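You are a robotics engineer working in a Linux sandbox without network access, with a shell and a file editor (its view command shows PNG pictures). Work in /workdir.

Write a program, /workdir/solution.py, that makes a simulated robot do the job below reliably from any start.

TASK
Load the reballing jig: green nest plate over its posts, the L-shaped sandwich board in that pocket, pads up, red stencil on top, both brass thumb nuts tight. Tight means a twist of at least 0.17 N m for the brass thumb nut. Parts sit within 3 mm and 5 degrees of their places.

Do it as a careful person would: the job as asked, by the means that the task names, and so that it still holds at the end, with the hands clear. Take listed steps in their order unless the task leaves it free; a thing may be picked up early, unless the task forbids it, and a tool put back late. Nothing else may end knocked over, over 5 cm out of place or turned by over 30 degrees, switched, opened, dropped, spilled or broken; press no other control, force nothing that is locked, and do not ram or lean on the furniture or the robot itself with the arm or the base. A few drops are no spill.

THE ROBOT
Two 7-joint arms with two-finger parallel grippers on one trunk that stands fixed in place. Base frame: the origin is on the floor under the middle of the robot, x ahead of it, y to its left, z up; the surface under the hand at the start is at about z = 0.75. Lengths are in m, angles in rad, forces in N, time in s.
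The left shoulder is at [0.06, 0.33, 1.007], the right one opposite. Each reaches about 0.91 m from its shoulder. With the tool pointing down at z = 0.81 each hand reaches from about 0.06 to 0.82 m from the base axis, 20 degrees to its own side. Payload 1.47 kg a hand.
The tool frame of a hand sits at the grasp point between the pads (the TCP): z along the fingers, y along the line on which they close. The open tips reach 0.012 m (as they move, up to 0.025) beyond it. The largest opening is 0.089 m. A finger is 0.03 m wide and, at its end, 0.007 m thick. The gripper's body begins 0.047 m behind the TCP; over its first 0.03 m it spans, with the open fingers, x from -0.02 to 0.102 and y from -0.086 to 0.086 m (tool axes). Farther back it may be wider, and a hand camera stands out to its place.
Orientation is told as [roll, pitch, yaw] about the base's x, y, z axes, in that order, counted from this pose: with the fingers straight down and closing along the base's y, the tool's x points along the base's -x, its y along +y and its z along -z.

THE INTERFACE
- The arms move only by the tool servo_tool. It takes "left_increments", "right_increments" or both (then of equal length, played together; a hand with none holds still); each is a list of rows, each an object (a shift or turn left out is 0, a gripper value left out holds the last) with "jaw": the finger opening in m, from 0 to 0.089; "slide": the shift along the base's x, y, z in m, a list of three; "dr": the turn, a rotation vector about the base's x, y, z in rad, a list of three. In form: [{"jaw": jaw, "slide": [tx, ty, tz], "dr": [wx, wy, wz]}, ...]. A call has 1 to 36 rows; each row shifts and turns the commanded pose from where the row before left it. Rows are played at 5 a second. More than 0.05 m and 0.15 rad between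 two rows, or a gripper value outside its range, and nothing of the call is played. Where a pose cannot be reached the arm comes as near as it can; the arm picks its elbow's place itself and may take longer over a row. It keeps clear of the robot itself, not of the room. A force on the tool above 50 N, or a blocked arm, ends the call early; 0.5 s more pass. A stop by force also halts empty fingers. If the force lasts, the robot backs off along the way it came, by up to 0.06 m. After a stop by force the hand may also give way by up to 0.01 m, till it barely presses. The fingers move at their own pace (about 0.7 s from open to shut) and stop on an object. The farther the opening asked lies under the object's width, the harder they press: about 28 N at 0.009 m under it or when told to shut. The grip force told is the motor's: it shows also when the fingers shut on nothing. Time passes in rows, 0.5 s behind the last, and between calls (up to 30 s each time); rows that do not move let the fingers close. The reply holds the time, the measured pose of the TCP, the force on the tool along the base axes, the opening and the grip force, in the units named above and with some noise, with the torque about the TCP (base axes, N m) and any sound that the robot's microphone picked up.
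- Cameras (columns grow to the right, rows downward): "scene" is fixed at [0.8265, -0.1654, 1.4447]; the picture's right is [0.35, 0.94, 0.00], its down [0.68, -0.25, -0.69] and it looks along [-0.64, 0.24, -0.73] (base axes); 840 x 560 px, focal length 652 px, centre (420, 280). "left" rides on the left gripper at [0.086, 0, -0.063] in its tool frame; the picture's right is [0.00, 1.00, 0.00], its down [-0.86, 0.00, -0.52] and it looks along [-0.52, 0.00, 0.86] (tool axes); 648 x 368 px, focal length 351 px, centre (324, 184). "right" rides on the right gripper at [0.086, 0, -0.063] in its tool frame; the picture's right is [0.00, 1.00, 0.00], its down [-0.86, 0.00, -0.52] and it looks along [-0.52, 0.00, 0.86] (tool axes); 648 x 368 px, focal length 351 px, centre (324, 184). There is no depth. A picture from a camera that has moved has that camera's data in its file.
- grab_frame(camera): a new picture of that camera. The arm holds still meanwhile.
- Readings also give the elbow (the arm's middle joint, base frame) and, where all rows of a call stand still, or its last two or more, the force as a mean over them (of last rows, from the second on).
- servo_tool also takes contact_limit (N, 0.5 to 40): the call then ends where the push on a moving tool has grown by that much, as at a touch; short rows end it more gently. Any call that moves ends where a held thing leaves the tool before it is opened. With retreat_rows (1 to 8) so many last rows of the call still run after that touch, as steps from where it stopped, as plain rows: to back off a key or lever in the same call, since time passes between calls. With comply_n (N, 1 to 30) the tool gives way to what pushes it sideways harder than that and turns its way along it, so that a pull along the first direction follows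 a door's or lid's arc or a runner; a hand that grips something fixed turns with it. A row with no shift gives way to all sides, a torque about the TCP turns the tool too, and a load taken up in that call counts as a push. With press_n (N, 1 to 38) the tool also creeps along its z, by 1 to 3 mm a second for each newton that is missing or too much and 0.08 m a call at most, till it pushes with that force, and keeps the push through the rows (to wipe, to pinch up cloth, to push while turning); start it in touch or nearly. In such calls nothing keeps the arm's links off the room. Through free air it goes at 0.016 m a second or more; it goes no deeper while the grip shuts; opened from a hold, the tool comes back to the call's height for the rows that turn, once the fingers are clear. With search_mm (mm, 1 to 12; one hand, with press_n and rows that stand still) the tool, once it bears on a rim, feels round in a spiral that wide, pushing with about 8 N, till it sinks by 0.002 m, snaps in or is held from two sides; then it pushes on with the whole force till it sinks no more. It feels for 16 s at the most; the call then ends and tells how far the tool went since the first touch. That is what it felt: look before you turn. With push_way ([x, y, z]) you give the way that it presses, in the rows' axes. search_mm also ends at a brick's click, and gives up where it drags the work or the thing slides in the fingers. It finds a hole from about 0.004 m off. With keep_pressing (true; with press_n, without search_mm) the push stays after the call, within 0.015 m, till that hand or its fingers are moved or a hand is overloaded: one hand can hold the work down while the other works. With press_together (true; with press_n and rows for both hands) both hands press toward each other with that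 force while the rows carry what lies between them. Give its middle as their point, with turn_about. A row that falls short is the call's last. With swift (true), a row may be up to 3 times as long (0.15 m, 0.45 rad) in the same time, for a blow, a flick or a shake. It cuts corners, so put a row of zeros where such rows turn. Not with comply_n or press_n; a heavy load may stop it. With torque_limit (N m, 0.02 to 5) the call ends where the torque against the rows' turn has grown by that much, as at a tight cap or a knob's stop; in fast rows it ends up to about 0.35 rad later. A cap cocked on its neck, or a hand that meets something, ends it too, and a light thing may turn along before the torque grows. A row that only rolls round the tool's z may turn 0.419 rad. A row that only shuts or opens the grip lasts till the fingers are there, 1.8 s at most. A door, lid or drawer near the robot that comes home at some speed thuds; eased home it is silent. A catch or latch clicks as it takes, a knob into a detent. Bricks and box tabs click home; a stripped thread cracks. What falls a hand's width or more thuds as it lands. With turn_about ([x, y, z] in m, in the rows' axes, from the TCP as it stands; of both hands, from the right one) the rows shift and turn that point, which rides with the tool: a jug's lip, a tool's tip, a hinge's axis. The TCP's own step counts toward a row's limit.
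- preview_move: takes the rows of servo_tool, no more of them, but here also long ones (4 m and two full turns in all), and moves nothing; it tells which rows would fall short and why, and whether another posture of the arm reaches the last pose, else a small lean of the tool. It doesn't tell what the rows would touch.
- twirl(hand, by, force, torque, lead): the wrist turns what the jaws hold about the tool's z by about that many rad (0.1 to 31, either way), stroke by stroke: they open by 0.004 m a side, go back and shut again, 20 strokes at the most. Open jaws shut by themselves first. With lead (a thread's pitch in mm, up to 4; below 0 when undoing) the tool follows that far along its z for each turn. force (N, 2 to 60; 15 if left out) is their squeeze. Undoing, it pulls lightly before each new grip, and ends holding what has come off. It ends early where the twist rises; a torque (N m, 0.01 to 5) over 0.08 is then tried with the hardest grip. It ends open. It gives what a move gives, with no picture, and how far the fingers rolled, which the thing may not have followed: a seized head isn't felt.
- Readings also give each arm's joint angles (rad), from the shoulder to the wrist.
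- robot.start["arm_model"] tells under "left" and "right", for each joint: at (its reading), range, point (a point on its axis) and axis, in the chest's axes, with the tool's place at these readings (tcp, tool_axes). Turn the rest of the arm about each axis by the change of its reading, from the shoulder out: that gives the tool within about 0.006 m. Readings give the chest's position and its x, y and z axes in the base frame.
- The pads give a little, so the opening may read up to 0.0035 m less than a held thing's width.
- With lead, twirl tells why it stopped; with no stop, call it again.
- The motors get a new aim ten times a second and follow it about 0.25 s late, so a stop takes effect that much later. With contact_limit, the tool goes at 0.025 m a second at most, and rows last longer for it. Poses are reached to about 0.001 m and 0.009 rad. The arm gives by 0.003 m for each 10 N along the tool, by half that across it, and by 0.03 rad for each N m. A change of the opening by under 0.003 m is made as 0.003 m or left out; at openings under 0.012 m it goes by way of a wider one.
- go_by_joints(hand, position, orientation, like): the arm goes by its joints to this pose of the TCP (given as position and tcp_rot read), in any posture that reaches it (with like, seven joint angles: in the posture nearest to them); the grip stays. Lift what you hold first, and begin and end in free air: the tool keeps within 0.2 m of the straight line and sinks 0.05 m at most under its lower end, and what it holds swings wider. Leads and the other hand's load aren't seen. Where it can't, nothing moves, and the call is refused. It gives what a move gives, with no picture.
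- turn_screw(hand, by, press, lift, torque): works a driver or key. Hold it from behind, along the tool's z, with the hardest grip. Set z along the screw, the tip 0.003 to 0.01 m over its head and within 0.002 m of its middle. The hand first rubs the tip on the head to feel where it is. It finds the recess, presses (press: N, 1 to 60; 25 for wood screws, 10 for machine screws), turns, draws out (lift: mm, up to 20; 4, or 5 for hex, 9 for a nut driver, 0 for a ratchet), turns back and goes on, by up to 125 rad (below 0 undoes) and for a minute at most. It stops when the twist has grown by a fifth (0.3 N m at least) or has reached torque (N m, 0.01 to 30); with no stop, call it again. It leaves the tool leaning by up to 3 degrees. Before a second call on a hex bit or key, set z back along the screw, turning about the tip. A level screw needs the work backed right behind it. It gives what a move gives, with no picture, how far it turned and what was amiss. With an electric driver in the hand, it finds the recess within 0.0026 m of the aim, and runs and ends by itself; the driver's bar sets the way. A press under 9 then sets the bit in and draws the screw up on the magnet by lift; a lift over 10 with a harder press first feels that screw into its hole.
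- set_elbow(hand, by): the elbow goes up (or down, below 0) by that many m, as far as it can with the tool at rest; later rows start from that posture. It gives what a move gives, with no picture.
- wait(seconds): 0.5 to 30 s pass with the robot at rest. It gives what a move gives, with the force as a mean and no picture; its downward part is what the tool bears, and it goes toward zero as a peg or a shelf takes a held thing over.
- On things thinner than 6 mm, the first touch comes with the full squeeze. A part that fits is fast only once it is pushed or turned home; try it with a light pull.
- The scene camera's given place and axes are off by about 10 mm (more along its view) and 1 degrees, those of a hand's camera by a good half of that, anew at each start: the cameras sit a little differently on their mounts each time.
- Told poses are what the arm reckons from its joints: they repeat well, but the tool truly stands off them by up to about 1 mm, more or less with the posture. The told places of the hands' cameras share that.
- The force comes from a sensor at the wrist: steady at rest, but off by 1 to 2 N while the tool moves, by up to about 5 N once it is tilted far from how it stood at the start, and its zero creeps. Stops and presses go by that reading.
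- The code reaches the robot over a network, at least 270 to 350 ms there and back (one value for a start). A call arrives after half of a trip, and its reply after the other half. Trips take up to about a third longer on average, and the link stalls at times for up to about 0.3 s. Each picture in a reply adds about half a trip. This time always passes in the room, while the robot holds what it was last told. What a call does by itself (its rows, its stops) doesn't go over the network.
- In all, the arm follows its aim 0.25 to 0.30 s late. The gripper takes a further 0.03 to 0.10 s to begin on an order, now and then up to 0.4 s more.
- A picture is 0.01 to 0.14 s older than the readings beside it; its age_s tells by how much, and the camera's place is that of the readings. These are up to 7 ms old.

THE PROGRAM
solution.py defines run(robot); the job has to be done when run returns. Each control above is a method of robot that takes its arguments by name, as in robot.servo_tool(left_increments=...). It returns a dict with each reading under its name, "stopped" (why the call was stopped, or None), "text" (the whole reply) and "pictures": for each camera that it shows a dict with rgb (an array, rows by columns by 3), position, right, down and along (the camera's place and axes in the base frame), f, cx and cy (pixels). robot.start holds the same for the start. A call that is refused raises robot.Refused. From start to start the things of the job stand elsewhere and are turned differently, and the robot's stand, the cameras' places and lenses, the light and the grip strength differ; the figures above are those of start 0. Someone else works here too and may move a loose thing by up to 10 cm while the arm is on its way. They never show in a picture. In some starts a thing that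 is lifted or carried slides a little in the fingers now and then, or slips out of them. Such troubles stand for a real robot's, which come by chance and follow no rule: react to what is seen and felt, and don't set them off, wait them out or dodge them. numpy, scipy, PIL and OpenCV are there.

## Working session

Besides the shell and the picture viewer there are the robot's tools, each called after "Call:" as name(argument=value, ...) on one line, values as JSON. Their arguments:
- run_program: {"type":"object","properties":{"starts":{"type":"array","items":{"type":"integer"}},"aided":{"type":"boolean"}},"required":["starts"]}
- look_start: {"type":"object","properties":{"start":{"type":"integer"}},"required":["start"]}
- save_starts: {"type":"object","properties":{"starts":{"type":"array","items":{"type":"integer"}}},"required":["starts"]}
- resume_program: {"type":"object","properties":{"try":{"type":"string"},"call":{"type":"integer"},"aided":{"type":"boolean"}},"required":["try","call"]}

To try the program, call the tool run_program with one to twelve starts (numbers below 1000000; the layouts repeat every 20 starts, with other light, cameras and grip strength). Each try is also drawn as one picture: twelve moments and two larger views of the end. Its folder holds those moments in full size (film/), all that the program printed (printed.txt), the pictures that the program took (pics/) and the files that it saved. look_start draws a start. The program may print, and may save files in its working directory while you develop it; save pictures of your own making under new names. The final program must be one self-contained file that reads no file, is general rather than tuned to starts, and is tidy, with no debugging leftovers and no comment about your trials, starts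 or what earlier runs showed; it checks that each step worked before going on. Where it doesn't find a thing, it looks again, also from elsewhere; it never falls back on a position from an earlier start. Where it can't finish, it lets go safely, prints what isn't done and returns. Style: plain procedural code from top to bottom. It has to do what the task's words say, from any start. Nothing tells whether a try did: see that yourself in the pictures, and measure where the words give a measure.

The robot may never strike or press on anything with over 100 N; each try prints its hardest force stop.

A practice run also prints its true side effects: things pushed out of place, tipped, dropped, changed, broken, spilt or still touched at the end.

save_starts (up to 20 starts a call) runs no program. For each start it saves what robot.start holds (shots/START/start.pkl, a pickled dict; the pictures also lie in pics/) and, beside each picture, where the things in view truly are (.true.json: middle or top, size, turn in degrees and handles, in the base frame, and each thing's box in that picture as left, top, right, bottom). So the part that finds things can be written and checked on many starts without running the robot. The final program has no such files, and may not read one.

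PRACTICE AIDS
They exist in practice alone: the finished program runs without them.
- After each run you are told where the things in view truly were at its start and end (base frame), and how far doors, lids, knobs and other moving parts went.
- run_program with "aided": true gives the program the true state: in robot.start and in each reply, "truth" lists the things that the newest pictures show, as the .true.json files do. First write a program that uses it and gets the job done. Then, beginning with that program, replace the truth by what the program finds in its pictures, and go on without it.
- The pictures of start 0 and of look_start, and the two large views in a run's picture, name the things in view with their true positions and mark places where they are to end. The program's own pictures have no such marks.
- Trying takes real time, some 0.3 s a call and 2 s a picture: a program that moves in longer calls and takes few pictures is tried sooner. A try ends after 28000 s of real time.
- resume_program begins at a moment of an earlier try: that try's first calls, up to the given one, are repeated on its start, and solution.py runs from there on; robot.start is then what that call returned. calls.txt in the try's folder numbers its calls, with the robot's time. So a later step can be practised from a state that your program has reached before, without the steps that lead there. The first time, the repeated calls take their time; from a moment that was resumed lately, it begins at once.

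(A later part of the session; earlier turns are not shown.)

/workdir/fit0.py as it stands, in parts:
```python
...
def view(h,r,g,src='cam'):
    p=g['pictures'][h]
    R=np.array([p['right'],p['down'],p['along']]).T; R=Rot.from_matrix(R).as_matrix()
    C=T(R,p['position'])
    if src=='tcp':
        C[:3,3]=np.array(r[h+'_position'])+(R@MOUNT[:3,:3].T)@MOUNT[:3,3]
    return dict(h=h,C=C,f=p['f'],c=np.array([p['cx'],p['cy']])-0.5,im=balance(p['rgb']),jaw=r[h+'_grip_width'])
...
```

View /workdir/v/a.png

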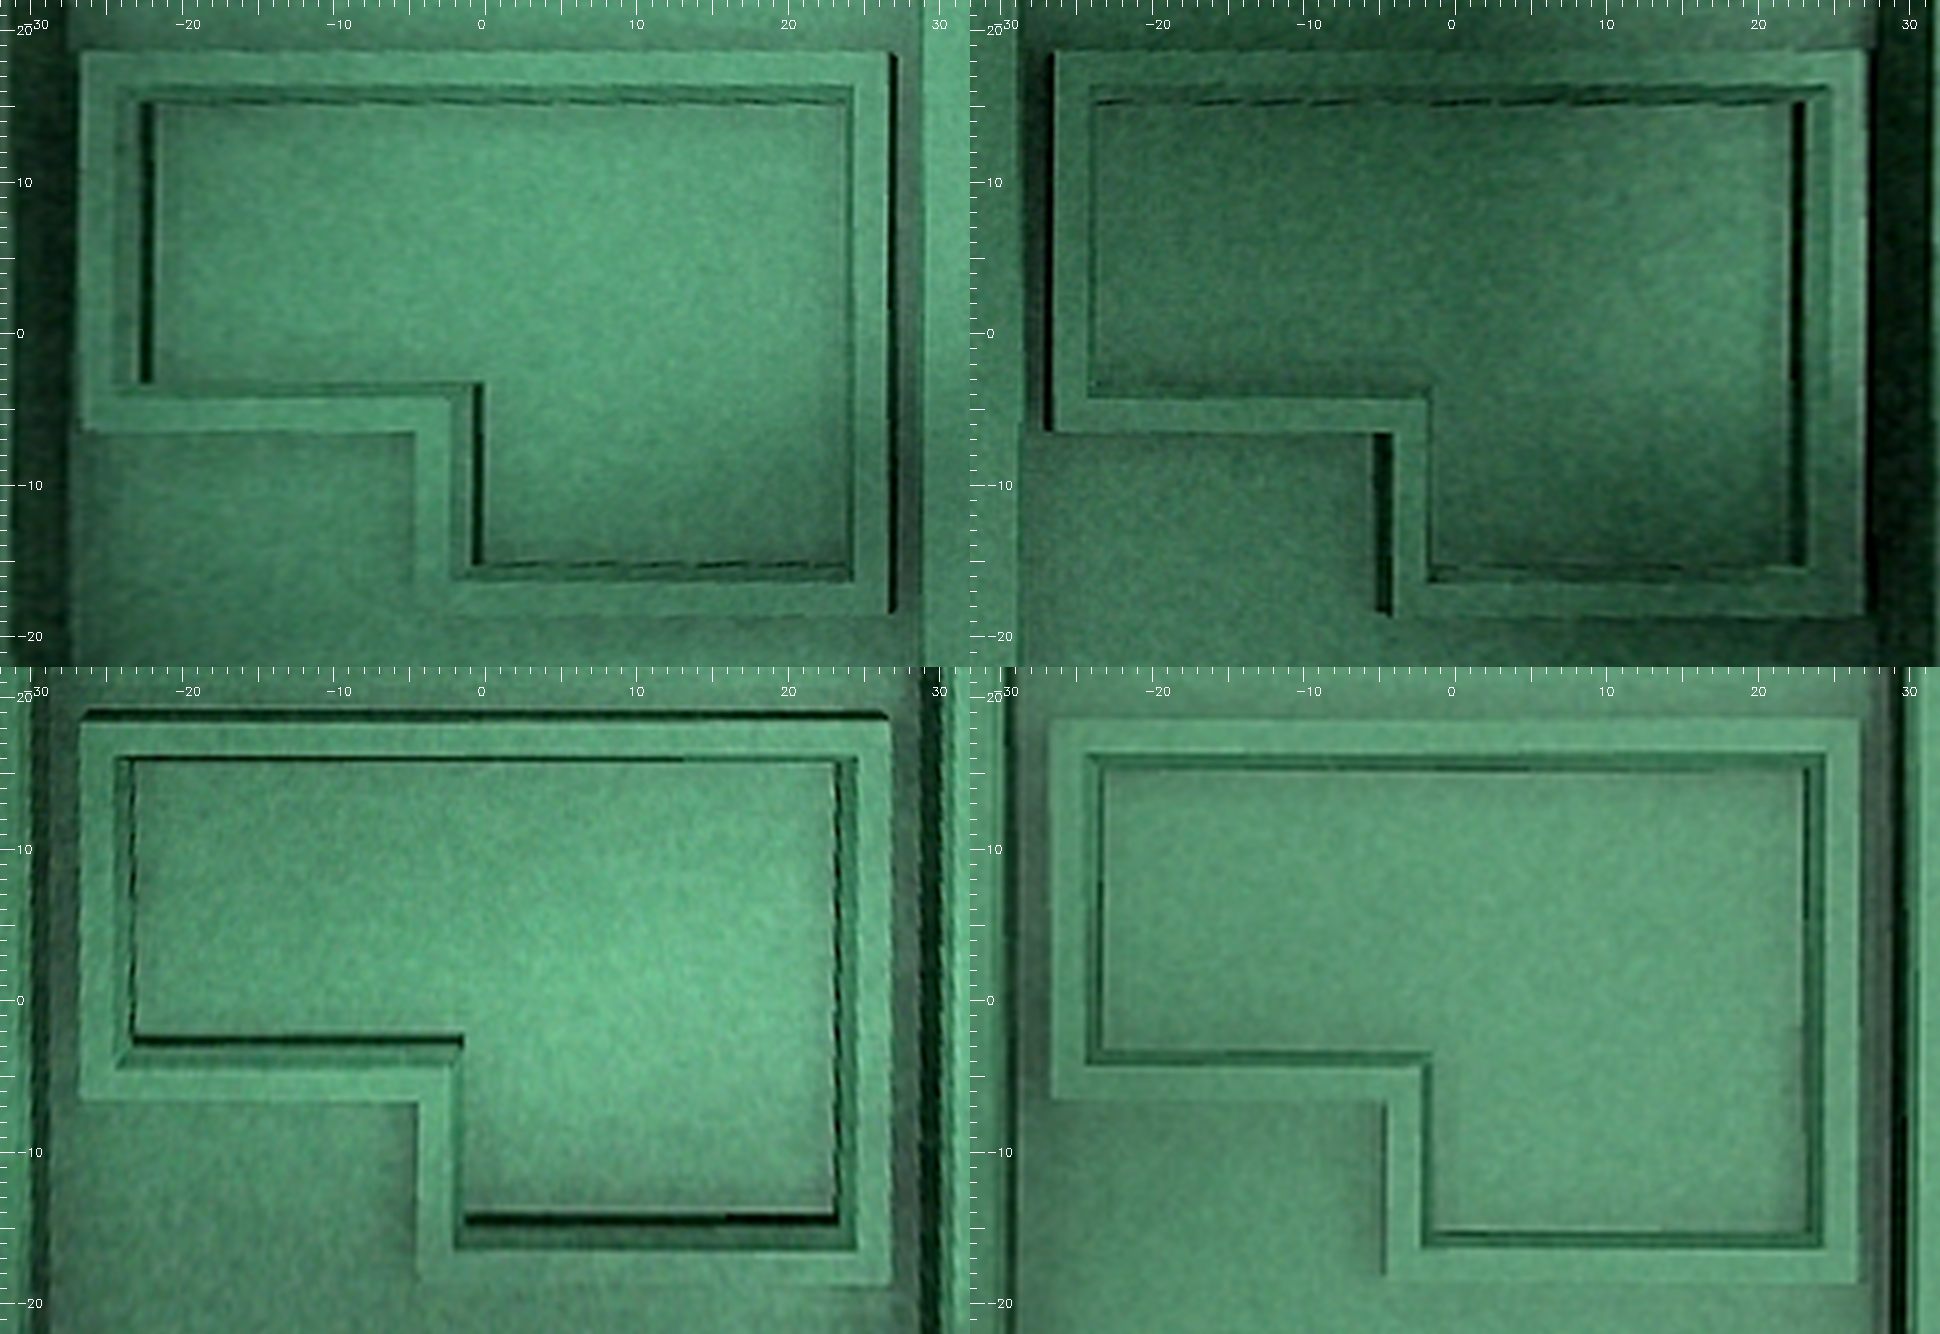

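View /workdir/v/b.png

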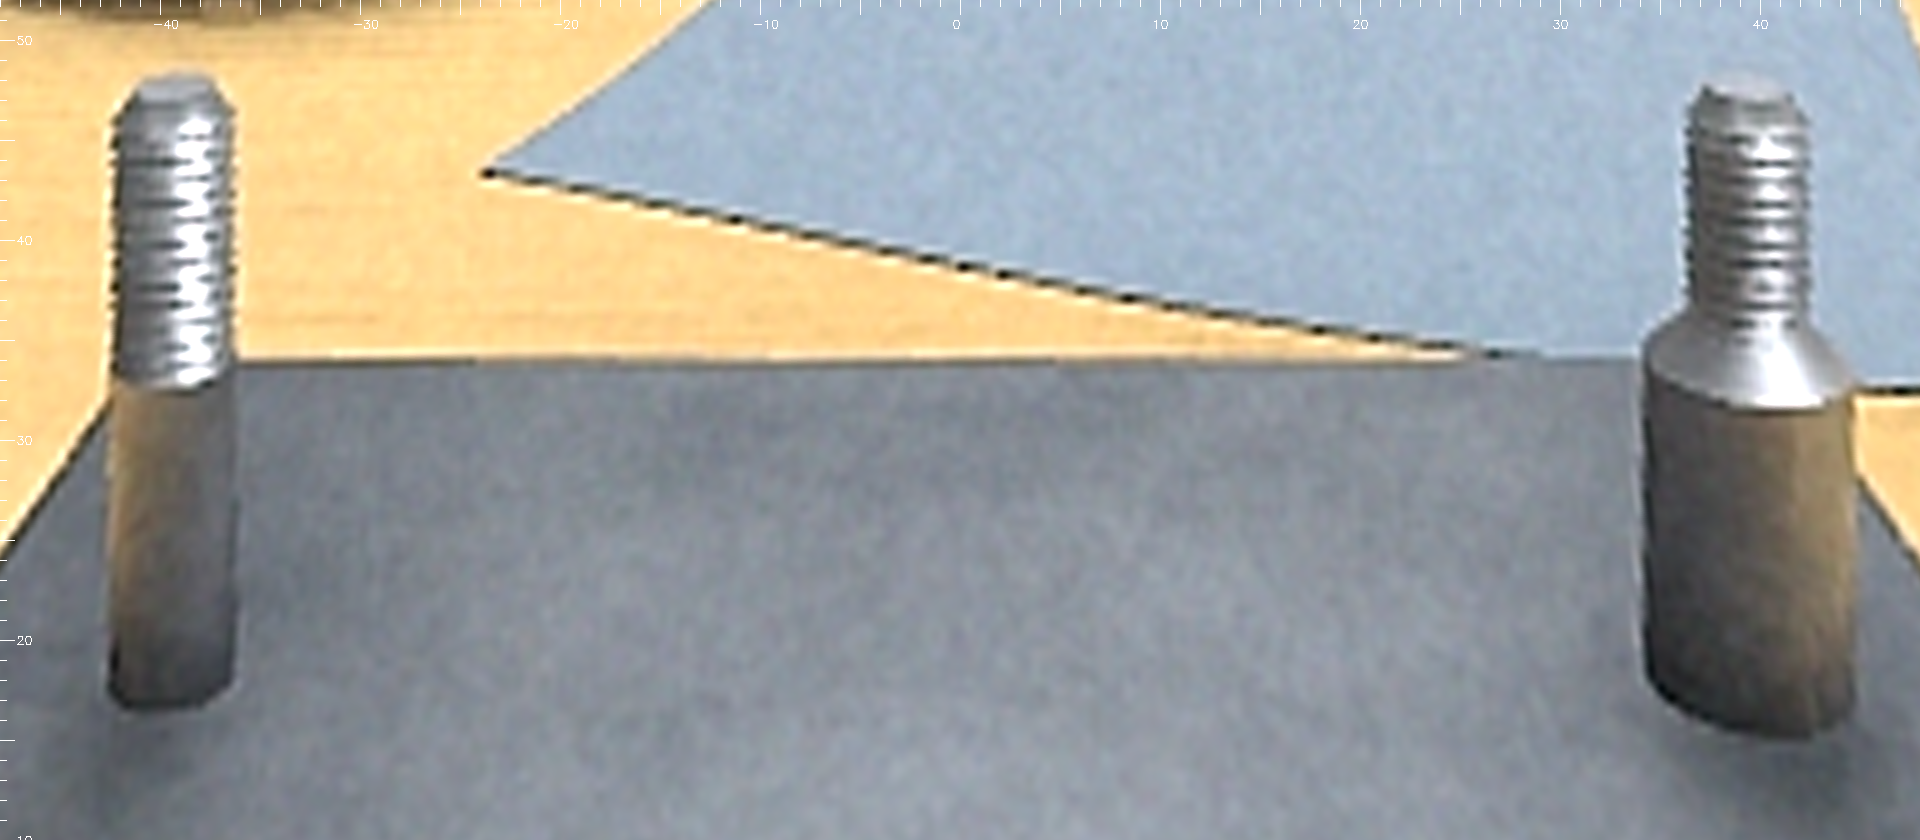

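```bash
cd /workdir; mkdir -p src; cat > src/a_geom.py <<'EOF'
"""Load the reballing jig: nest plate, sandwich board, stencil, then two thumb nuts.

Things are found by colour and measured by fitting their known outlines to the
edges in the pictures. Poses are 4 x 4 matrices in the base frame. A thing's own
frame lies in the middle of its underside, with x toward its large hole, thick
post or wide end.
"""
import math

import cv2
import numpy as np
from scipy.ndimage import map_coordinates
from scipy.spatial.transform import Rotation

HANDS = ("left", "right")
TABLE = 0.75
TOOL_DOWN = np.diag([-1.0, 1.0, -1.0, 1.0])
CAMERA_ON_TOOL = np.array([[0.0, -0.856, -0.517, 0.086],
                           [1.0, 0.0, 0.0, 0.0],
                           [0.0, -0.517, 0.856, -0.063],
                           [0.0, 0.0, 0.0, 1.0]])

# Length, width and height of each kind of thing, and other measures of the kit.
SIZE = {"jig": (0.106, 0.074, 0.018), "nest": (0.100, 0.056, 0.0106),
        "board": (0.046, 0.030, 0.0046), "stencil": (0.100, 0.056, 0.0078),
        "nut": (0.024, 0.024, 0.014)}
POST_X = 0.039
POST_TOP = 0.047
POCKET_FLOOR = 0.006

state = {}


# ---------------------------------------------------------------- geometry

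def frame(position=(0, 0, 0), turn=(0, 0, 0)):
    """The pose with this position and rotation vector."""
    pose = np.eye(4)
    pose[:3, :3] = Rotation.from_rotvec(turn).as_matrix()
    pose[:3, 3] = position
    return pose


def level(x, y, z, yaw):
    return frame((x, y, z), (0, 0, yaw))


def shifted(pose, shift):
    return frame(shift) @ pose


def apply(pose, points):
    return np.asarray(points) @ pose[:3, :3].T + pose[:3, 3]


def between(a, b):
    """Pose b as seen from pose a."""
    return np.linalg.inv(a) @ b


def turn_of(pose):
    return Rotation.from_matrix(pose[:3, :3]).as_rotvec()


def yaw_of(pose):
    return math.atan2(-pose[0, 1], pose[1, 1])


def tilt_of(pose):
    return math.acos(min(1.0, abs(pose[2, 2])))


def wrap(angle):
    return (angle + math.pi) % (2 * math.pi) - math.pi


def gap(a, b):
    """The level distance between two poses."""
    return float(np.linalg.norm(a[:2, 3] - b[:2, 3]))


def kind_of(name):
    return name.split()[0]

EOF
cat > src/b_vision.py <<'EOF'

# ---------------------------------------------------------------- outlines

def straight_edge(a, b, count, top, foot, margin=2.5):
    """Samples (x, y, outward normal, top z, foot z) in mm; the solid lies to the left of a -> b."""
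    a, b = np.array(a, float), np.array(b, float)
    length = np.linalg.norm(b - a)
    way = (b - a) / length
    points = a + np.linspace(margin, length - margin, count)[:, None] * way
    return np.c_[points, np.tile([way[1], -way[0], top, foot], (count, 1))]


def round_edge(x, radius, count, top, foot, side):
    angle = np.arange(count) * 2 * math.pi / count
    normal = np.c_[np.cos(angle), np.sin(angle)]
    return np.c_[radius * normal + [x, 0], side * normal, np.tile([top, foot], (count, 1))]


def polygon_edges(corners, spacing, top, foot, margin):
    ends = zip(corners, corners[1:] + corners[:1])
    return [straight_edge(a, b, round(math.dist(a, b) / spacing), top, foot, margin) for a, b in ends]


def plate_edges(top, middle_top, middle_width):
    edges = [round_edge(39, 5.3, 24, top, top, -1), round_edge(-39, 3.3, 16, top, top, -1)]
    for s in (1, -1):
        edges += [straight_edge((s * 50, -s * 28), (s * 50, s * 28), 24, top, 0),
                  straight_edge((s * 50, s * 28), (s * 29, s * 28), 8, top, 0),
                  straight_edge((-s * 29, s * 28), (-s * 50, s * 28), 8, top, 0),
                  straight_edge((s * 29, s * middle_width / 2), (-s * 29, s * middle_width / 2), 20, middle_top, 0, 5)]
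    return edges


def make_outlines():
    edges = {
        "jig": polygon_edges([(-53, -37), (53, -37), (53, 37), (-53, 37)], 2.6, 17.5, 17.0, 4),
        "nest": plate_edges(10.6, 6.0, 55.0),
        "stencil": plate_edges(7.6, 7.6, 55.6) + polygon_edges([(-29, -21), (-29, 21), (29, 21), (29, -21)], 3.6, 7.6, 0.4, 6),
        "board": polygon_edges([(-23, -3), (-1, -3), (-1, -15), (23, -15), (23, 15), (-23, 15)], 1.5, 4.6, 4.6, 1.5),
        "nut": [round_edge(0, 3.4, 24, 13.6, 13.6, -1), round_edge(0, 12, 60, 13.8, 4.5, 1)],
    }
    return {kind: np.vstack(parts) * [1e-3, 1e-3, 1, 1, 1e-3, 1e-3] for kind, parts in edges.items()}


OUTLINE = make_outlines()
WOOD = np.array([190, 160, 106], np.float32)
# Mixes of red, green and blue that are high on a thing and low on what lies round it.
MIX = {"jig": (-0.5, 0, 0.5), "nest": (-0.643, 1, -0.357), "stencil": (0.643, -1, 0.357),
       "board": (0, -0.66, 1), "nut": (0, 0.66, -1), "bright": (0.13, 0.13, 0.13)}
# How far a fit may shift and turn a thing about its own axes.
LYING = np.array([0.05, 0.05, 1e-6, 1e-6, 1e-6, 0.5])
LOOSE = np.array([0.05, 0.05, 0.02, 0.2, 0.2, 0.5])


# ---------------------------------------------------------------- pictures

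def make_view(camera, picture):
    """A picture with its colours scaled so that the bench always looks the same."""
    rgb = picture["rgb"].astype(np.float32)
    few = rgb[::3, ::3].reshape(-1, 3) + 1
    r, g, b = few.T
    wood = (r > 60) & (g > 0.62 * r) & (g < 0.99 * r) & (b > 0.35 * g) & (b < 0.82 * g)
    if wood.mean() > 0.05:
        rgb = rgb * (WOOD / np.median(few[wood], axis=0))
    axes = np.array([picture["right"], picture["down"], picture["along"]]).T
    told = frame(picture["position"], Rotation.from_matrix(axes).as_rotvec())
    return {"camera": camera, "rgb": rgb, "told": told, "f": picture["f"], "mixes": {}, "covers": [],
            "centre": np.array([picture["cx"], picture["cy"]]) - 0.5}


def camera_pose(view):
    return view["told"] @ state["camera error"][view["camera"]]


def mix(view, name):
    if name not in view["mixes"]:
        view["mixes"][name] = cv2.GaussianBlur(view["rgb"] @ np.float32(MIX[name]), (0, 0), 0.8)
    return view["mixes"][name]


def project(view, points):
    """Pixels of points that are given in the camera's frame."""
    return points[:, :2] / np.maximum(points[:, 2:], 1e-3) * view["f"] + view["centre"]


def on_plane(view, pixels, height):
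    """Where the rays through these pixels meet a level plane."""
    camera = camera_pose(view)
    rays = np.c_[(pixels - view["centre"]) / view["f"], np.ones(len(pixels))] @ camera[:3, :3].T
    return camera[:2, 3] + rays[:, :2] * ((height - camera[2, 3]) / np.minimum(rays[:, 2:], -1e-3))


def box_of(name, pose):
    length, width, height = SIZE[kind_of(name)]
    return pose, np.array([-length / 2, -width / 2, 0]), np.array([length / 2, width / 2, height])


def covered(eye, points, boxes):
    """Which points have one of the boxes (pose, low corner, high corner) before them."""
    hidden = np.zeros(len(points), bool)
    for pose, low, high in boxes:
        inverse = np.linalg.inv(pose)
        start = apply(inverse, eye)
        way = apply(inverse, points) - start + 1e-12
        a, b = (low - start) / way, (high - start) / way
        enter, leave = np.minimum(a, b).max(axis=1), np.maximum(a, b).min(axis=1)
        hidden |= (enter < leave) & (enter > 0) & (enter < 0.99)
    return hidden


def find_edges(view, kind, pose, reach, covers=()):
    """Search across the projected outline, up to reach pixels, for the thing's edge."""
    outline = OUTLINE[kind]
    camera = camera_pose(view)
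    to_camera = between(camera, pose)
    eye = between(pose, camera)[:3, 3]
    outward = np.c_[outline[:, 2:4], np.zeros(len(outline))]
    wall_seen = ((eye[:2] - outline[:, :2]) * outline[:, 2:4]).sum(axis=1) > 0
    points = np.c_[outline[:, :2], np.where(wall_seen, outline[:, 5], outline[:, 4])]
    pixels = project(view, apply(to_camera, points))
    along = project(view, apply(to_camera, points + 1e-4 * np.cross([0, 0, 1], outward))) - pixels
    along /= np.linalg.norm(along, axis=1)[:, None] + 1e-12
    normal = np.c_[-along[:, 1], along[:, 0]]
    rows, columns = view["rgb"].shape[:2]
    seen = (pixels > 4).all(axis=1) & (pixels < [columns - 5, rows - 5]).all(axis=1)
    boxes = view["covers"] + list(covers)
    seen &= ~covered(camera[:3, 3], apply(pose, points), boxes)

    steps = np.arange(-reach - 1, reach + 1.01, 0.5)
    grid = (pixels[:, None, None] + normal[:, None, None] * steps[None, None, :, None]
            + along[:, None, None] * np.array([-1.5, 0, 1.5])[None, :, None, None])
    where = [grid[..., 1], grid[..., 0]]
    profile = map_coordinates(mix(view, kind), where, order=1, mode="nearest").mean(axis=1)
    bore = np.hypot(abs(outline[:, 0]) - (0 if kind == "nut" else POST_X), outline[:, 1]) < 0.006
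    if kind == "nut":
        profile[bore] = map_coordinates(mix(view, "bright"), where, order=1, mode="nearest").mean(axis=1)[bore]
    drop, steps = profile[:, :-2] - profile[:, 2:], steps[1:-1]
    before, peak, after = drop[:, :-2], drop[:, 1:-1], drop[:, 2:]
    merit = np.where((peak >= before) & (peak >= after), peak, 0) * np.exp(-0.5 * (steps[1:-1] / reach) ** 2)
    best = np.arange(len(outline)), merit.argmax(axis=1)
    bend = np.minimum(before[best] - 2 * peak[best] + after[best], -1e-6)
    offset = steps[1:-1][best[1]] + 0.25 * (before[best] - after[best]) / bend
    found = seen & (merit[best] > 0) & (peak[best] > 2.0)
    offset = np.where(found, offset, 0)
    return {"points": points, "normal": normal, "pixels": pixels + normal * offset[:, None],
            "offset": offset, "seen": seen, "found": found, "bore": bore}


def edge_errors(view, pose, edges):
    """Pixel errors of the found edges, and their change with the thing's and the camera's pose."""
    found = edges["found"]
    points, normal = edges["points"][found], edges["normal"][found]
    to_camera = between(camera_pose(view), pose)
    ahead = apply(to_camera, points)
    error = ((project(view, ahead) - edges["pixels"][found]) * normal).sum(axis=1)
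    slope = np.c_[normal, -(normal * ahead[:, :2]).sum(axis=1) / ahead[:, 2]] * view["f"] / ahead[:, 2:]
    own = slope @ to_camera[:3, :3]
    return error, np.c_[own, np.cross(points, own)], -np.c_[slope, np.cross(ahead, slope)]


def fit(view, kind, guess, freedom=LYING, reaches=(10, 5, 3, 2.5), covers=()):
    """Fit a thing's outline to a view. Gives the pose and the share of its outline that agrees."""
    freedom = freedom * [1, 1, 1, 1, 1, 1e-6 if kind == "nut" else 1]
    change, pose = np.zeros(6), guess
    for reach in reaches:
        edges = find_edges(view, kind, pose, reach, covers)
        for _ in range(4):
            error, slope, _ = edge_errors(view, pose, edges)
            weighted = slope.T / (1 + (error / max(0.5, reach / 5)) ** 2)
            change -= np.linalg.solve(weighted @ slope + np.diag(freedom ** -2.0),
                                      weighted @ error + change / freedom ** 2)
            pose = guess @ frame(change[:3], change[3:])
    edges = find_edges(view, kind, pose, 3, covers)
    agree = edges["found"] & (abs(edges["offset"]) < 1.3)
    return pose, agree.sum() / max(edges["seen"].sum(), 30)


def colour_mask(view, kind):
    rgb = cv2.GaussianBlur(view["rgb"], (0, 0), 0.8)
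    r, g, b = np.moveaxis(rgb / (rgb.mean(axis=2, keepdims=True) + 10), 2, 0)
    green = g - 0.643 * r - 0.357 * b
    mask = {"nest": green > 0.18,
            "stencil": green < -0.35,
            "board": (b - np.maximum(r, g) > 0.16) & (green < 0.18),
            "nut": (0.66 * g - b > 0.14) & (green > -0.35) & (green < 0.18) & (r > g - 0.1),
            "jig": (b - r > -0.15) & (b - r < 0.35) & (abs(green) < 0.1) & (rgb.mean(axis=2) > 45)}[kind]
    return mask.astype(np.uint8)


def detect(view, kind, height=TABLE):
    """Every thing of this kind that a view shows lying at this height, as (share, pose), best first."""
    length, width, top = SIZE[kind]
    camera = camera_pose(view)
    scale = view["f"] / (camera[2, 3] - height) * 0.8
    brush = np.ones((max(3, int(0.004 * scale) | 1),) * 2, np.uint8)
    mask = cv2.morphologyEx(colour_mask(view, kind), cv2.MORPH_OPEN if kind == "jig" else cv2.MORPH_CLOSE, brush)
    found = []
    for contour in cv2.findContours(mask, cv2.RETR_EXTERNAL, cv2.CHAIN_APPROX_NONE)[0]:
        if len(contour) < 20:
            continue
        ground = on_plane(view, contour[:, 0].astype(float), height + top * (1.0 if kind == "jig" else 0.6))
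        centre, sides, angle = cv2.minAreaRect(ground.astype(np.float32))
        if not (0.7 * length < max(sides) < 1.15 * length + 0.015 and 0.6 * width < min(sides) < 1.15 * width + 0.015):
            continue
        yaw = math.radians(angle) + (math.pi / 2 if sides[1] > sides[0] else 0)
        turns = {"nut": [0], "jig": [0], "board": np.arange(12) * math.pi / 6}.get(kind, [0, math.pi])
        span = 0.008 * view["f"] / math.dist(camera[:3, 3], (*centre, height))
        reaches = (max(5, round(span)), max(4, round(span / 2)), 3, 2.5)
        fits = [fit(view, kind, level(*centre, height, yaw + turn), reaches=reaches) for turn in turns]
        pose, share = max(fits, key=lambda item: item[1])
        found.append((share, pose))
    return sorted(found, key=lambda item: -item[0])

EOF
cat > t3.py <<'EOF'
import pickle,json,time
exec(open('src/a_geom.py').read());exec(open('src/b_vision.py').read())
state['camera error']={c:np.eye(4) for c in ['scene','left','right']}
NAMES=dict(jig='jig',nest='nest',board='sandwich',stencil='stencil',nut='nut')
t0=time.time()
for s in range(20):
    st=pickle.load(open(f'shots/{s}/start.pkl','rb'))
    T={}
    for c in ['scene','left','right']:
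        for t in json.load(open(f'shots/{s}/pics/000_{c}.true.json'))['things']: T[(t['name'],tuple(t.get('centre',[0])))]=t
    for c in ['scene','left','right']:
        v=make_view(c,st['pictures'][c]); out=''
        for k,n in NAMES.items():
            tr=[t for t in T.values() if n in t['name']]
            out+=' '+k+':'
            for sh,p in detect(v,k):
                t=min(tr,key=lambda t:np.linalg.norm(p[:2,3]-t['centre'][:2]));d=np.linalg.norm(p[:2,3]-t['centre'][:2])
                dy=np.degrees(wrap(yaw_of(p)-np.radians(t['yaw']+180)))
                out+=('%.2f(%d,%d)'%(sh,d*1000,dy*(k!='nut')) if d<0.035 else '[X%.2f %.2f,%.2f]'%(sh,*p[:2,3]))
        if c=='scene' or '[' in out or s<5: print(s,c,out)
print(time.time()-t0)
EOF
python3 t3.py
```

```text
0 scene  jig:1.00(5,0)[X0.06 0.53,0.47] nest:0.71(6,-1) board:0.81(6,0) stencil:0.85(7,-1) nut:1.00(6,0)1.00(7,0)
0 left  jig:0.99(2,0)[X0.30 0.69,0.23][X0.17 0.61,-0.06][X0.00 0.87,0.71] nest:[X0.20 0.90,-0.27] board: stencil: nut:1.00(2,0)
0 right  jig:0.99(3,0)[X0.64 0.81,0.10][X0.46 0.76,-0.61][X0.37 0.62,-0.23][X0.35 0.67,0.21][X0.25 0.89,-0.62][X0.21 0.61,-0.07][X0.17 0.86,-0.33][X0.07 0.89,0.43] nest:0.82(2,0) board:1.00(2,0)[X0.63 0.56,-0.52][X0.47 0.91,-0.36] stencil: nut:1.00(2,0)
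1 scene  jig:0.98(32,1)[X0.28 0.72,0.24][X0.22 0.64,-0.06][X0.12 0.73,0.15] nest:[X0.79 0.34,0.18] board:[X0.97 0.45,0.19][X0.57 0.82,0.21] stencil:0.83(27,0) nut:1.00(31,0)[X0.98 0.29,0.02]
1 left  jig:0.54(6,0)[X0.28 0.73,0.23] nest: board:0.97(1,-1) stencil: nut:
1 right  jig:0.80(12,0)[X0.74 0.80,-0.60][X0.54 0.67,-0.23][X0.37 0.67,-0.06] nest:0.51(10,0) board:0.91(9,0)[X0.62 0.62,-0.51] stencil:0.74(12,0) nut:1.00(12,0)
2 scene  jig:1.00(15,0) nest:0.88(11,0) board:0.88(11,2) stencil:0.81(20,0) nut:1.00(17,0)1.00(16,0)
2 left  jig:0.99(5,0)[X0.20 0.72,0.22][X0.20 0.71,0.50] nest:0.91(6,0) board:0.98(5,0) stencil: nut:1.00(5,0)
2 right  jig:0.98(9,0)[X0.83 0.80,-0.61][X0.39 0.66,-0.24][X0.33 0.72,0.21][X0.16 0.65,-0.06] nest:[X0.35 0.76,-0.53] board:[X0.57 0.61,-0.52][X0.51 0.81,-0.54] stencil:0.62(6,0) nut:1.00(8,0)
3 scene  jig:0.50(6,0)[X0.07 0.55,0.44] nest:0.66(10,0) board:0.77(10,-1) stencil:0.73(9,0) nut:1.00(6,0)1.00(11,0)
3 left  jig:[X0.28 0.69,0.23][X0.24 0.62,-0.07][X0.16 0.70,0.15] nest:0.96(6,0) board:[X0.43 0.87,-0.22] stencil: nut:
3 right  jig:0.80(2,0)[X0.46 0.76,-0.62][X0.43 0.80,0.17][X0.40 0.62,-0.24][X0.39 0.68,0.21][X0.25 0.84,-0.23][X0.19 0.61,-0.07] nest: board:[X0.54 0.56,-0.52] stencil: nut:1.00(3,0)
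4 scene  jig:0.75(17,0)[X0.41 0.77,0.13][X0.34 0.77,0.05][X0.20 0.68,-0.16] nest:0.71(25,0) board:0.85(8,-1) stencil:0.75(14,0) nut:1.00(6,0)1.00(18,0)
4 left  jig:1.00(3,0)[X0.54 0.66,-0.35][X0.30 0.74,0.13][X0.20 0.66,-0.17][X0.00 0.96,0.51] nest:0.99(2,0) board: stencil: nut:
4 right  jig:[X0.80 0.85,0.01][X0.30 0.66,-0.16][X0.30 0.59,-0.48][X0.28 0.67,-0.33] nest: board:[X0.51 0.61,-0.61] stencil:0.79(6,0) nut:1.00(5,0)
5 scene  jig:0.86(13,0)[X0.23 0.93,-0.07] nest:0.99(8,0) board:0.98(13,1) stencil:0.80(14,0) nut:1.00(17,0)1.00(9,0)
5 left  jig:0.97(9,0)[X0.22 0.90,-0.07] nest:0.74(8,0) board:0.90(9,3) stencil:0.42(9,0) nut:0.99(7,0)0.95(9,0)
6 scene  jig:0.79(32,0)[X0.43 0.62,-0.23][X0.09 0.61,-0.04][X0.00 -0.66,-0.35] nest:0.85(25,0) board:0.84(27,3) stencil:[X0.77 0.32,-0.10] nut:1.00(26,0)1.00(32,0)
6 left  jig:[X0.27 0.69,0.29][X0.00 0.83,0.85] nest:0.77(5,0) board: stencil: nut:0.98(5,0)
6 right  jig:0.99(10,0)[X0.58 0.81,0.16][X0.32 0.88,-0.55][X0.29 0.62,-0.01][X0.28 0.62,-0.18] nest:0.69(13,0) board:[X0.70 0.56,-0.44] stencil:0.90(10,0) nut:1.00(11,0)
7 scene  jig:1.00(15,-1) nest:0.86(17,-1) board:0.85(19,-4) stencil:0.80(22,-1) nut:1.00(20,0)0.98(21,0)
7 left  jig:0.99(3,0)[X0.34 0.71,-0.24][X0.25 0.79,0.22][X0.25 0.72,-0.06] nest:1.00(6,0) board: stencil: nut:0.83(2,0)0.76(2,0)
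7 right  jig:0.99(5,0)[X0.43 0.78,0.22][X0.30 0.74,-0.25][X0.28 0.72,-0.07] nest: board:[X0.55 0.66,-0.51] stencil:0.81(2,0) nut:1.00(3,0)
8 scene  jig:0.99(18,0)[X0.55 0.67,-0.35][X0.50 0.76,0.10][X0.43 0.87,-0.01][X0.33 0.67,-0.19][X0.10 0.91,-0.35][X0.03 0.56,0.36] nest:0.87(19,-1)[X0.10 1.01,-0.27] board:0.87(16,-5)[X0.57 1.02,-0.28] stencil:0.67(16,0) nut:1.00(15,0)1.00(18,0)
8 left  jig:0.50(6,0)[X0.28 0.73,0.13][X0.24 0.66,-0.15] nest:0.57(2,0) board: stencil: nut:0.98(5,0)
8 right  jig:0.98(4,0)[X0.71 0.80,-0.72][X0.33 0.73,0.10][X0.32 0.67,-0.34][X0.18 0.66,-0.17] nest:0.46(19,2)[X0.21 0.76,-0.65] board:[X0.54 0.62,-0.64][X0.51 0.78,-0.65] stencil:0.84(8,0) nut:
9 scene  jig:1.00(27,0)[X0.00 0.17,-0.46] nest:0.89(27,1) board:0.86(31,1) stencil:0.89(31,0) nut:1.00(28,0)1.00(32,0)
9 left  jig:[X0.27 0.68,0.24][X0.26 0.61,-0.05] nest: board:[X0.81 0.82,-0.21] stencil: nut:
9 right  jig:0.71(4,0)[X0.31 0.61,-0.23][X0.30 0.67,0.20][X0.20 0.60,-0.07][X0.17 0.85,-0.32][X0.14 0.75,-0.58] nest: board:[X0.57 0.56,-0.49] stencil:0.72(1,0) nut:
10 scene  jig:0.99(21,0)[X0.37 0.73,0.25][X0.33 0.65,-0.03][X0.24 0.65,-0.19] nest:0.98(23,1) board:0.98(21,-3) stencil:0.85(22,-179) nut:1.00(23,0)0.96(25,0)
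10 left  jig:[X0.29 0.73,0.29][X0.00 0.82,0.83] nest:0.75(1,0)[X0.10 0.84,-0.04] board: stencil: nut:1.00(2,0)
10 right  jig:0.63(6,0)[X0.49 0.67,-0.19][X0.25 0.72,0.28][X0.12 0.67,-0.01] nest: board: stencil: nut:0.90(12,0)
11 scene  jig:1.00(14,0)[X0.30 0.70,-0.14][X0.21 -0.64,-1.27][X0.18 0.70,0.04] nest:0.87(16,0) board:1.00(19,0)[X0.59 0.65,-0.41] stencil:0.82(18,178) nut:1.00(16,0)1.00(16,0)
11 left  jig:0.98(4,0)[X0.33 0.70,-0.14][X0.31 0.76,0.32][X0.00 0.91,0.85] nest:0.75(5,0)[X0.08 0.92,0.00] board:0.86(2,0) stencil: nut:1.00(3,0)0.99(4,0)
11 right  jig:[X0.74 0.84,-0.50]0.64(6,0)[X0.47 0.89,0.20][X0.36 0.71,-0.13][X0.32 0.70,0.05] nest:0.37(17,-175) board:[X0.53 0.66,-0.42] stencil:0.76(4,0) nut:1.00(5,0)1.00(4,0)
12 scene  jig:0.96(7,0)[X0.36 -1.16,1.15] nest:0.83(9,1) board:0.92(9,0) stencil:0.77(8,1) nut:1.00(6,0)1.00(8,0)
12 left  jig:1.00(2,0)[X0.49 0.79,0.18][X0.43 0.77,0.09][X0.35 0.71,-0.30][X0.25 0.71,-0.11] nest:0.85(3,0)[X0.36 0.88,-0.14] board:0.85(3,0) stencil:0.14(15,-31) nut:1.00(2,0)0.99(3,0)
12 right  jig:0.70(5,0)[X0.61 0.85,-0.66][X0.56 0.72,-0.29][X0.42 0.77,0.17][X0.37 0.72,-0.11] nest: board:[X0.63 0.67,-0.57] stencil:0.94(6,0) nut:1.00(4,0)
13 scene  jig:0.91(21,0)[X0.39 0.68,-0.03][X0.30 0.97,0.47] nest:0.85(24,0) board:0.89(20,3) stencil:0.84(18,0) nut:1.00(18,0)1.00(20,0)
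13 left  jig:0.98(3,0)[X0.54 0.66,-0.19][X0.30 0.74,0.28][X0.21 0.67,-0.01][X0.00 0.93,0.76][X0.00 0.93,0.64] nest:1.00(2,0) board:0.78(2,0) stencil:0.71(4,1) nut:
13 right  jig:0.98(5,0)[X0.78 0.82,-0.58][X0.50 0.67,-0.19][X0.36 0.75,0.26][X0.25 0.67,-0.01][X0.22 0.73,0.18] nest:[X0.36 0.78,-0.49] board:0.91(4,0)[X0.67 0.62,-0.48] stencil:0.72(5,0) nut:
14 scene  jig:1.00(21,0) nest:0.88(21,0) board:0.85(24,4) stencil:0.93(23,0) nut:1.00(23,0)1.00(22,0)
14 left  jig:0.99(9,0)[X0.37 0.82,0.16][X0.30 0.69,0.24][X0.28 0.61,-0.06][X0.00 0.87,0.75] nest:0.95(8,0) board:[X0.38 0.86,-0.20] stencil: nut:0.99(8,0)
14 right  jig:0.88(6,0)[X0.80 0.76,-0.63][X0.38 0.62,-0.24][X0.36 0.69,0.23][X0.27 0.62,-0.06][X0.14 0.69,0.14][X0.10 0.87,-0.23][X0.00 0.87,-0.37] nest: board:[X0.51 0.56,-0.53] stencil:0.66(2,0) nut:
15 scene  jig:0.98(17,0)[X0.42 0.69,0.06][X0.39 0.63,-0.30][X0.35 0.70,0.15][X0.21 0.62,-0.13][X0.09 0.54,-0.40] nest:0.76(18,0) board:0.81(20,2) stencil:0.84(13,0) nut:1.00(15,0)1.00(15,0)
15 left  jig:0.26(3,0)[X0.20 0.60,-0.11][X0.17 0.67,0.17][X0.07 0.84,-0.41][X0.00 0.89,0.49] nest: board:0.90(5,0) stencil: nut:
15 right  jig:0.74(4,0)[X0.74 0.75,-0.65][X0.59 0.81,0.13][X0.30 0.62,-0.29][X0.30 0.62,-0.11][X0.30 0.69,0.16] nest: board:0.95(6,-1)[X0.54 0.56,-0.55] stencil: nut:
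16 scene  jig:0.60(8,0)[X0.21 0.56,-0.01] nest:0.62(10,0) board:0.78(6,0) stencil:0.76(6,0) nut:1.00(5,0)1.00(5,0)
16 left  jig:0.99(3,0)[X0.30 0.74,0.18][X0.22 0.66,-0.12] nest:0.51(11,-179) board: stencil: nut:
16 right  jig:[X0.70 0.63,-0.03][X0.69 0.87,0.06][X0.64 0.82,-0.66][X0.33 0.91,-0.28][X0.30 0.68,-0.29][X0.26 0.67,-0.11] nest: board:[X0.51 0.62,-0.57] stencil:0.34(22,0) nut:
17 scene  jig:1.00(7,0) nest:0.76(7,0) board:0.77(6,-1) stencil:0.83(7,0) nut:1.00(7,0)1.00(7,0)
17 left  jig:0.99(15,0)[X0.29 0.70,0.28][X0.21 0.63,-0.02][X0.06 0.88,-0.30] nest:0.90(14,0) board: stencil: nut:1.00(18,0)
17 right  jig:0.80(2,0)[X0.75 0.75,-0.56][X0.69 0.93,-0.70][X0.37 0.68,0.26][X0.36 0.62,-0.18][X0.30 0.88,-0.58][X0.18 0.61,-0.01][X0.02 0.86,-0.33] nest:0.33(16,-174) board:[X0.60 0.56,-0.47] stencil: nut:1.00(3,0)
18 scene  jig:1.00(22,0)[X0.13 0.67,-0.04] nest:0.85(22,0) board:0.94(22,0)[X0.56 0.62,-0.49] stencil:0.91(23,-179) nut:1.00(22,0)1.00(22,0)
18 left  jig:0.84(3,0)[X0.46 0.74,0.28][X0.38 0.36,0.54][X0.33 0.86,0.21][X0.21 0.65,-0.02][X0.13 0.89,-0.28][X0.00 0.90,0.79] nest:0.77(2,0) board: stencil:0.64(4,3) nut:1.00(2,0)1.00(1,0)
18 right  jig:[X0.81 0.78,-0.54]0.62(15,1)[X0.30 0.66,-0.18][X0.29 0.72,0.26][X0.24 0.65,-0.00] nest:[X0.11 0.75,-0.47] board:0.84(8,2)[X0.54 0.60,-0.46] stencil:0.93(9,1) nut:
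19 scene  jig:0.98(25,0)[X0.63 -0.96,1.57][X0.28 0.99,0.24][X0.25 0.91,-0.05][X0.16 1.00,0.16][X0.15 1.09,0.19][X0.13 0.87,-0.20] nest:0.72(31,1) board:0.79(30,6)[X0.67 -0.50,1.62] stencil:0.83(20,0) nut:0.99(28,0)0.95(24,0)
19 right  jig:0.98(4,-1)[X0.43 0.90,-0.26][X0.10 0.45,0.05] nest:0.53(9,0) board:1.00(6,1) stencil:0.83(3,0) nut:1.00(4,0)
11.611753702163696
```

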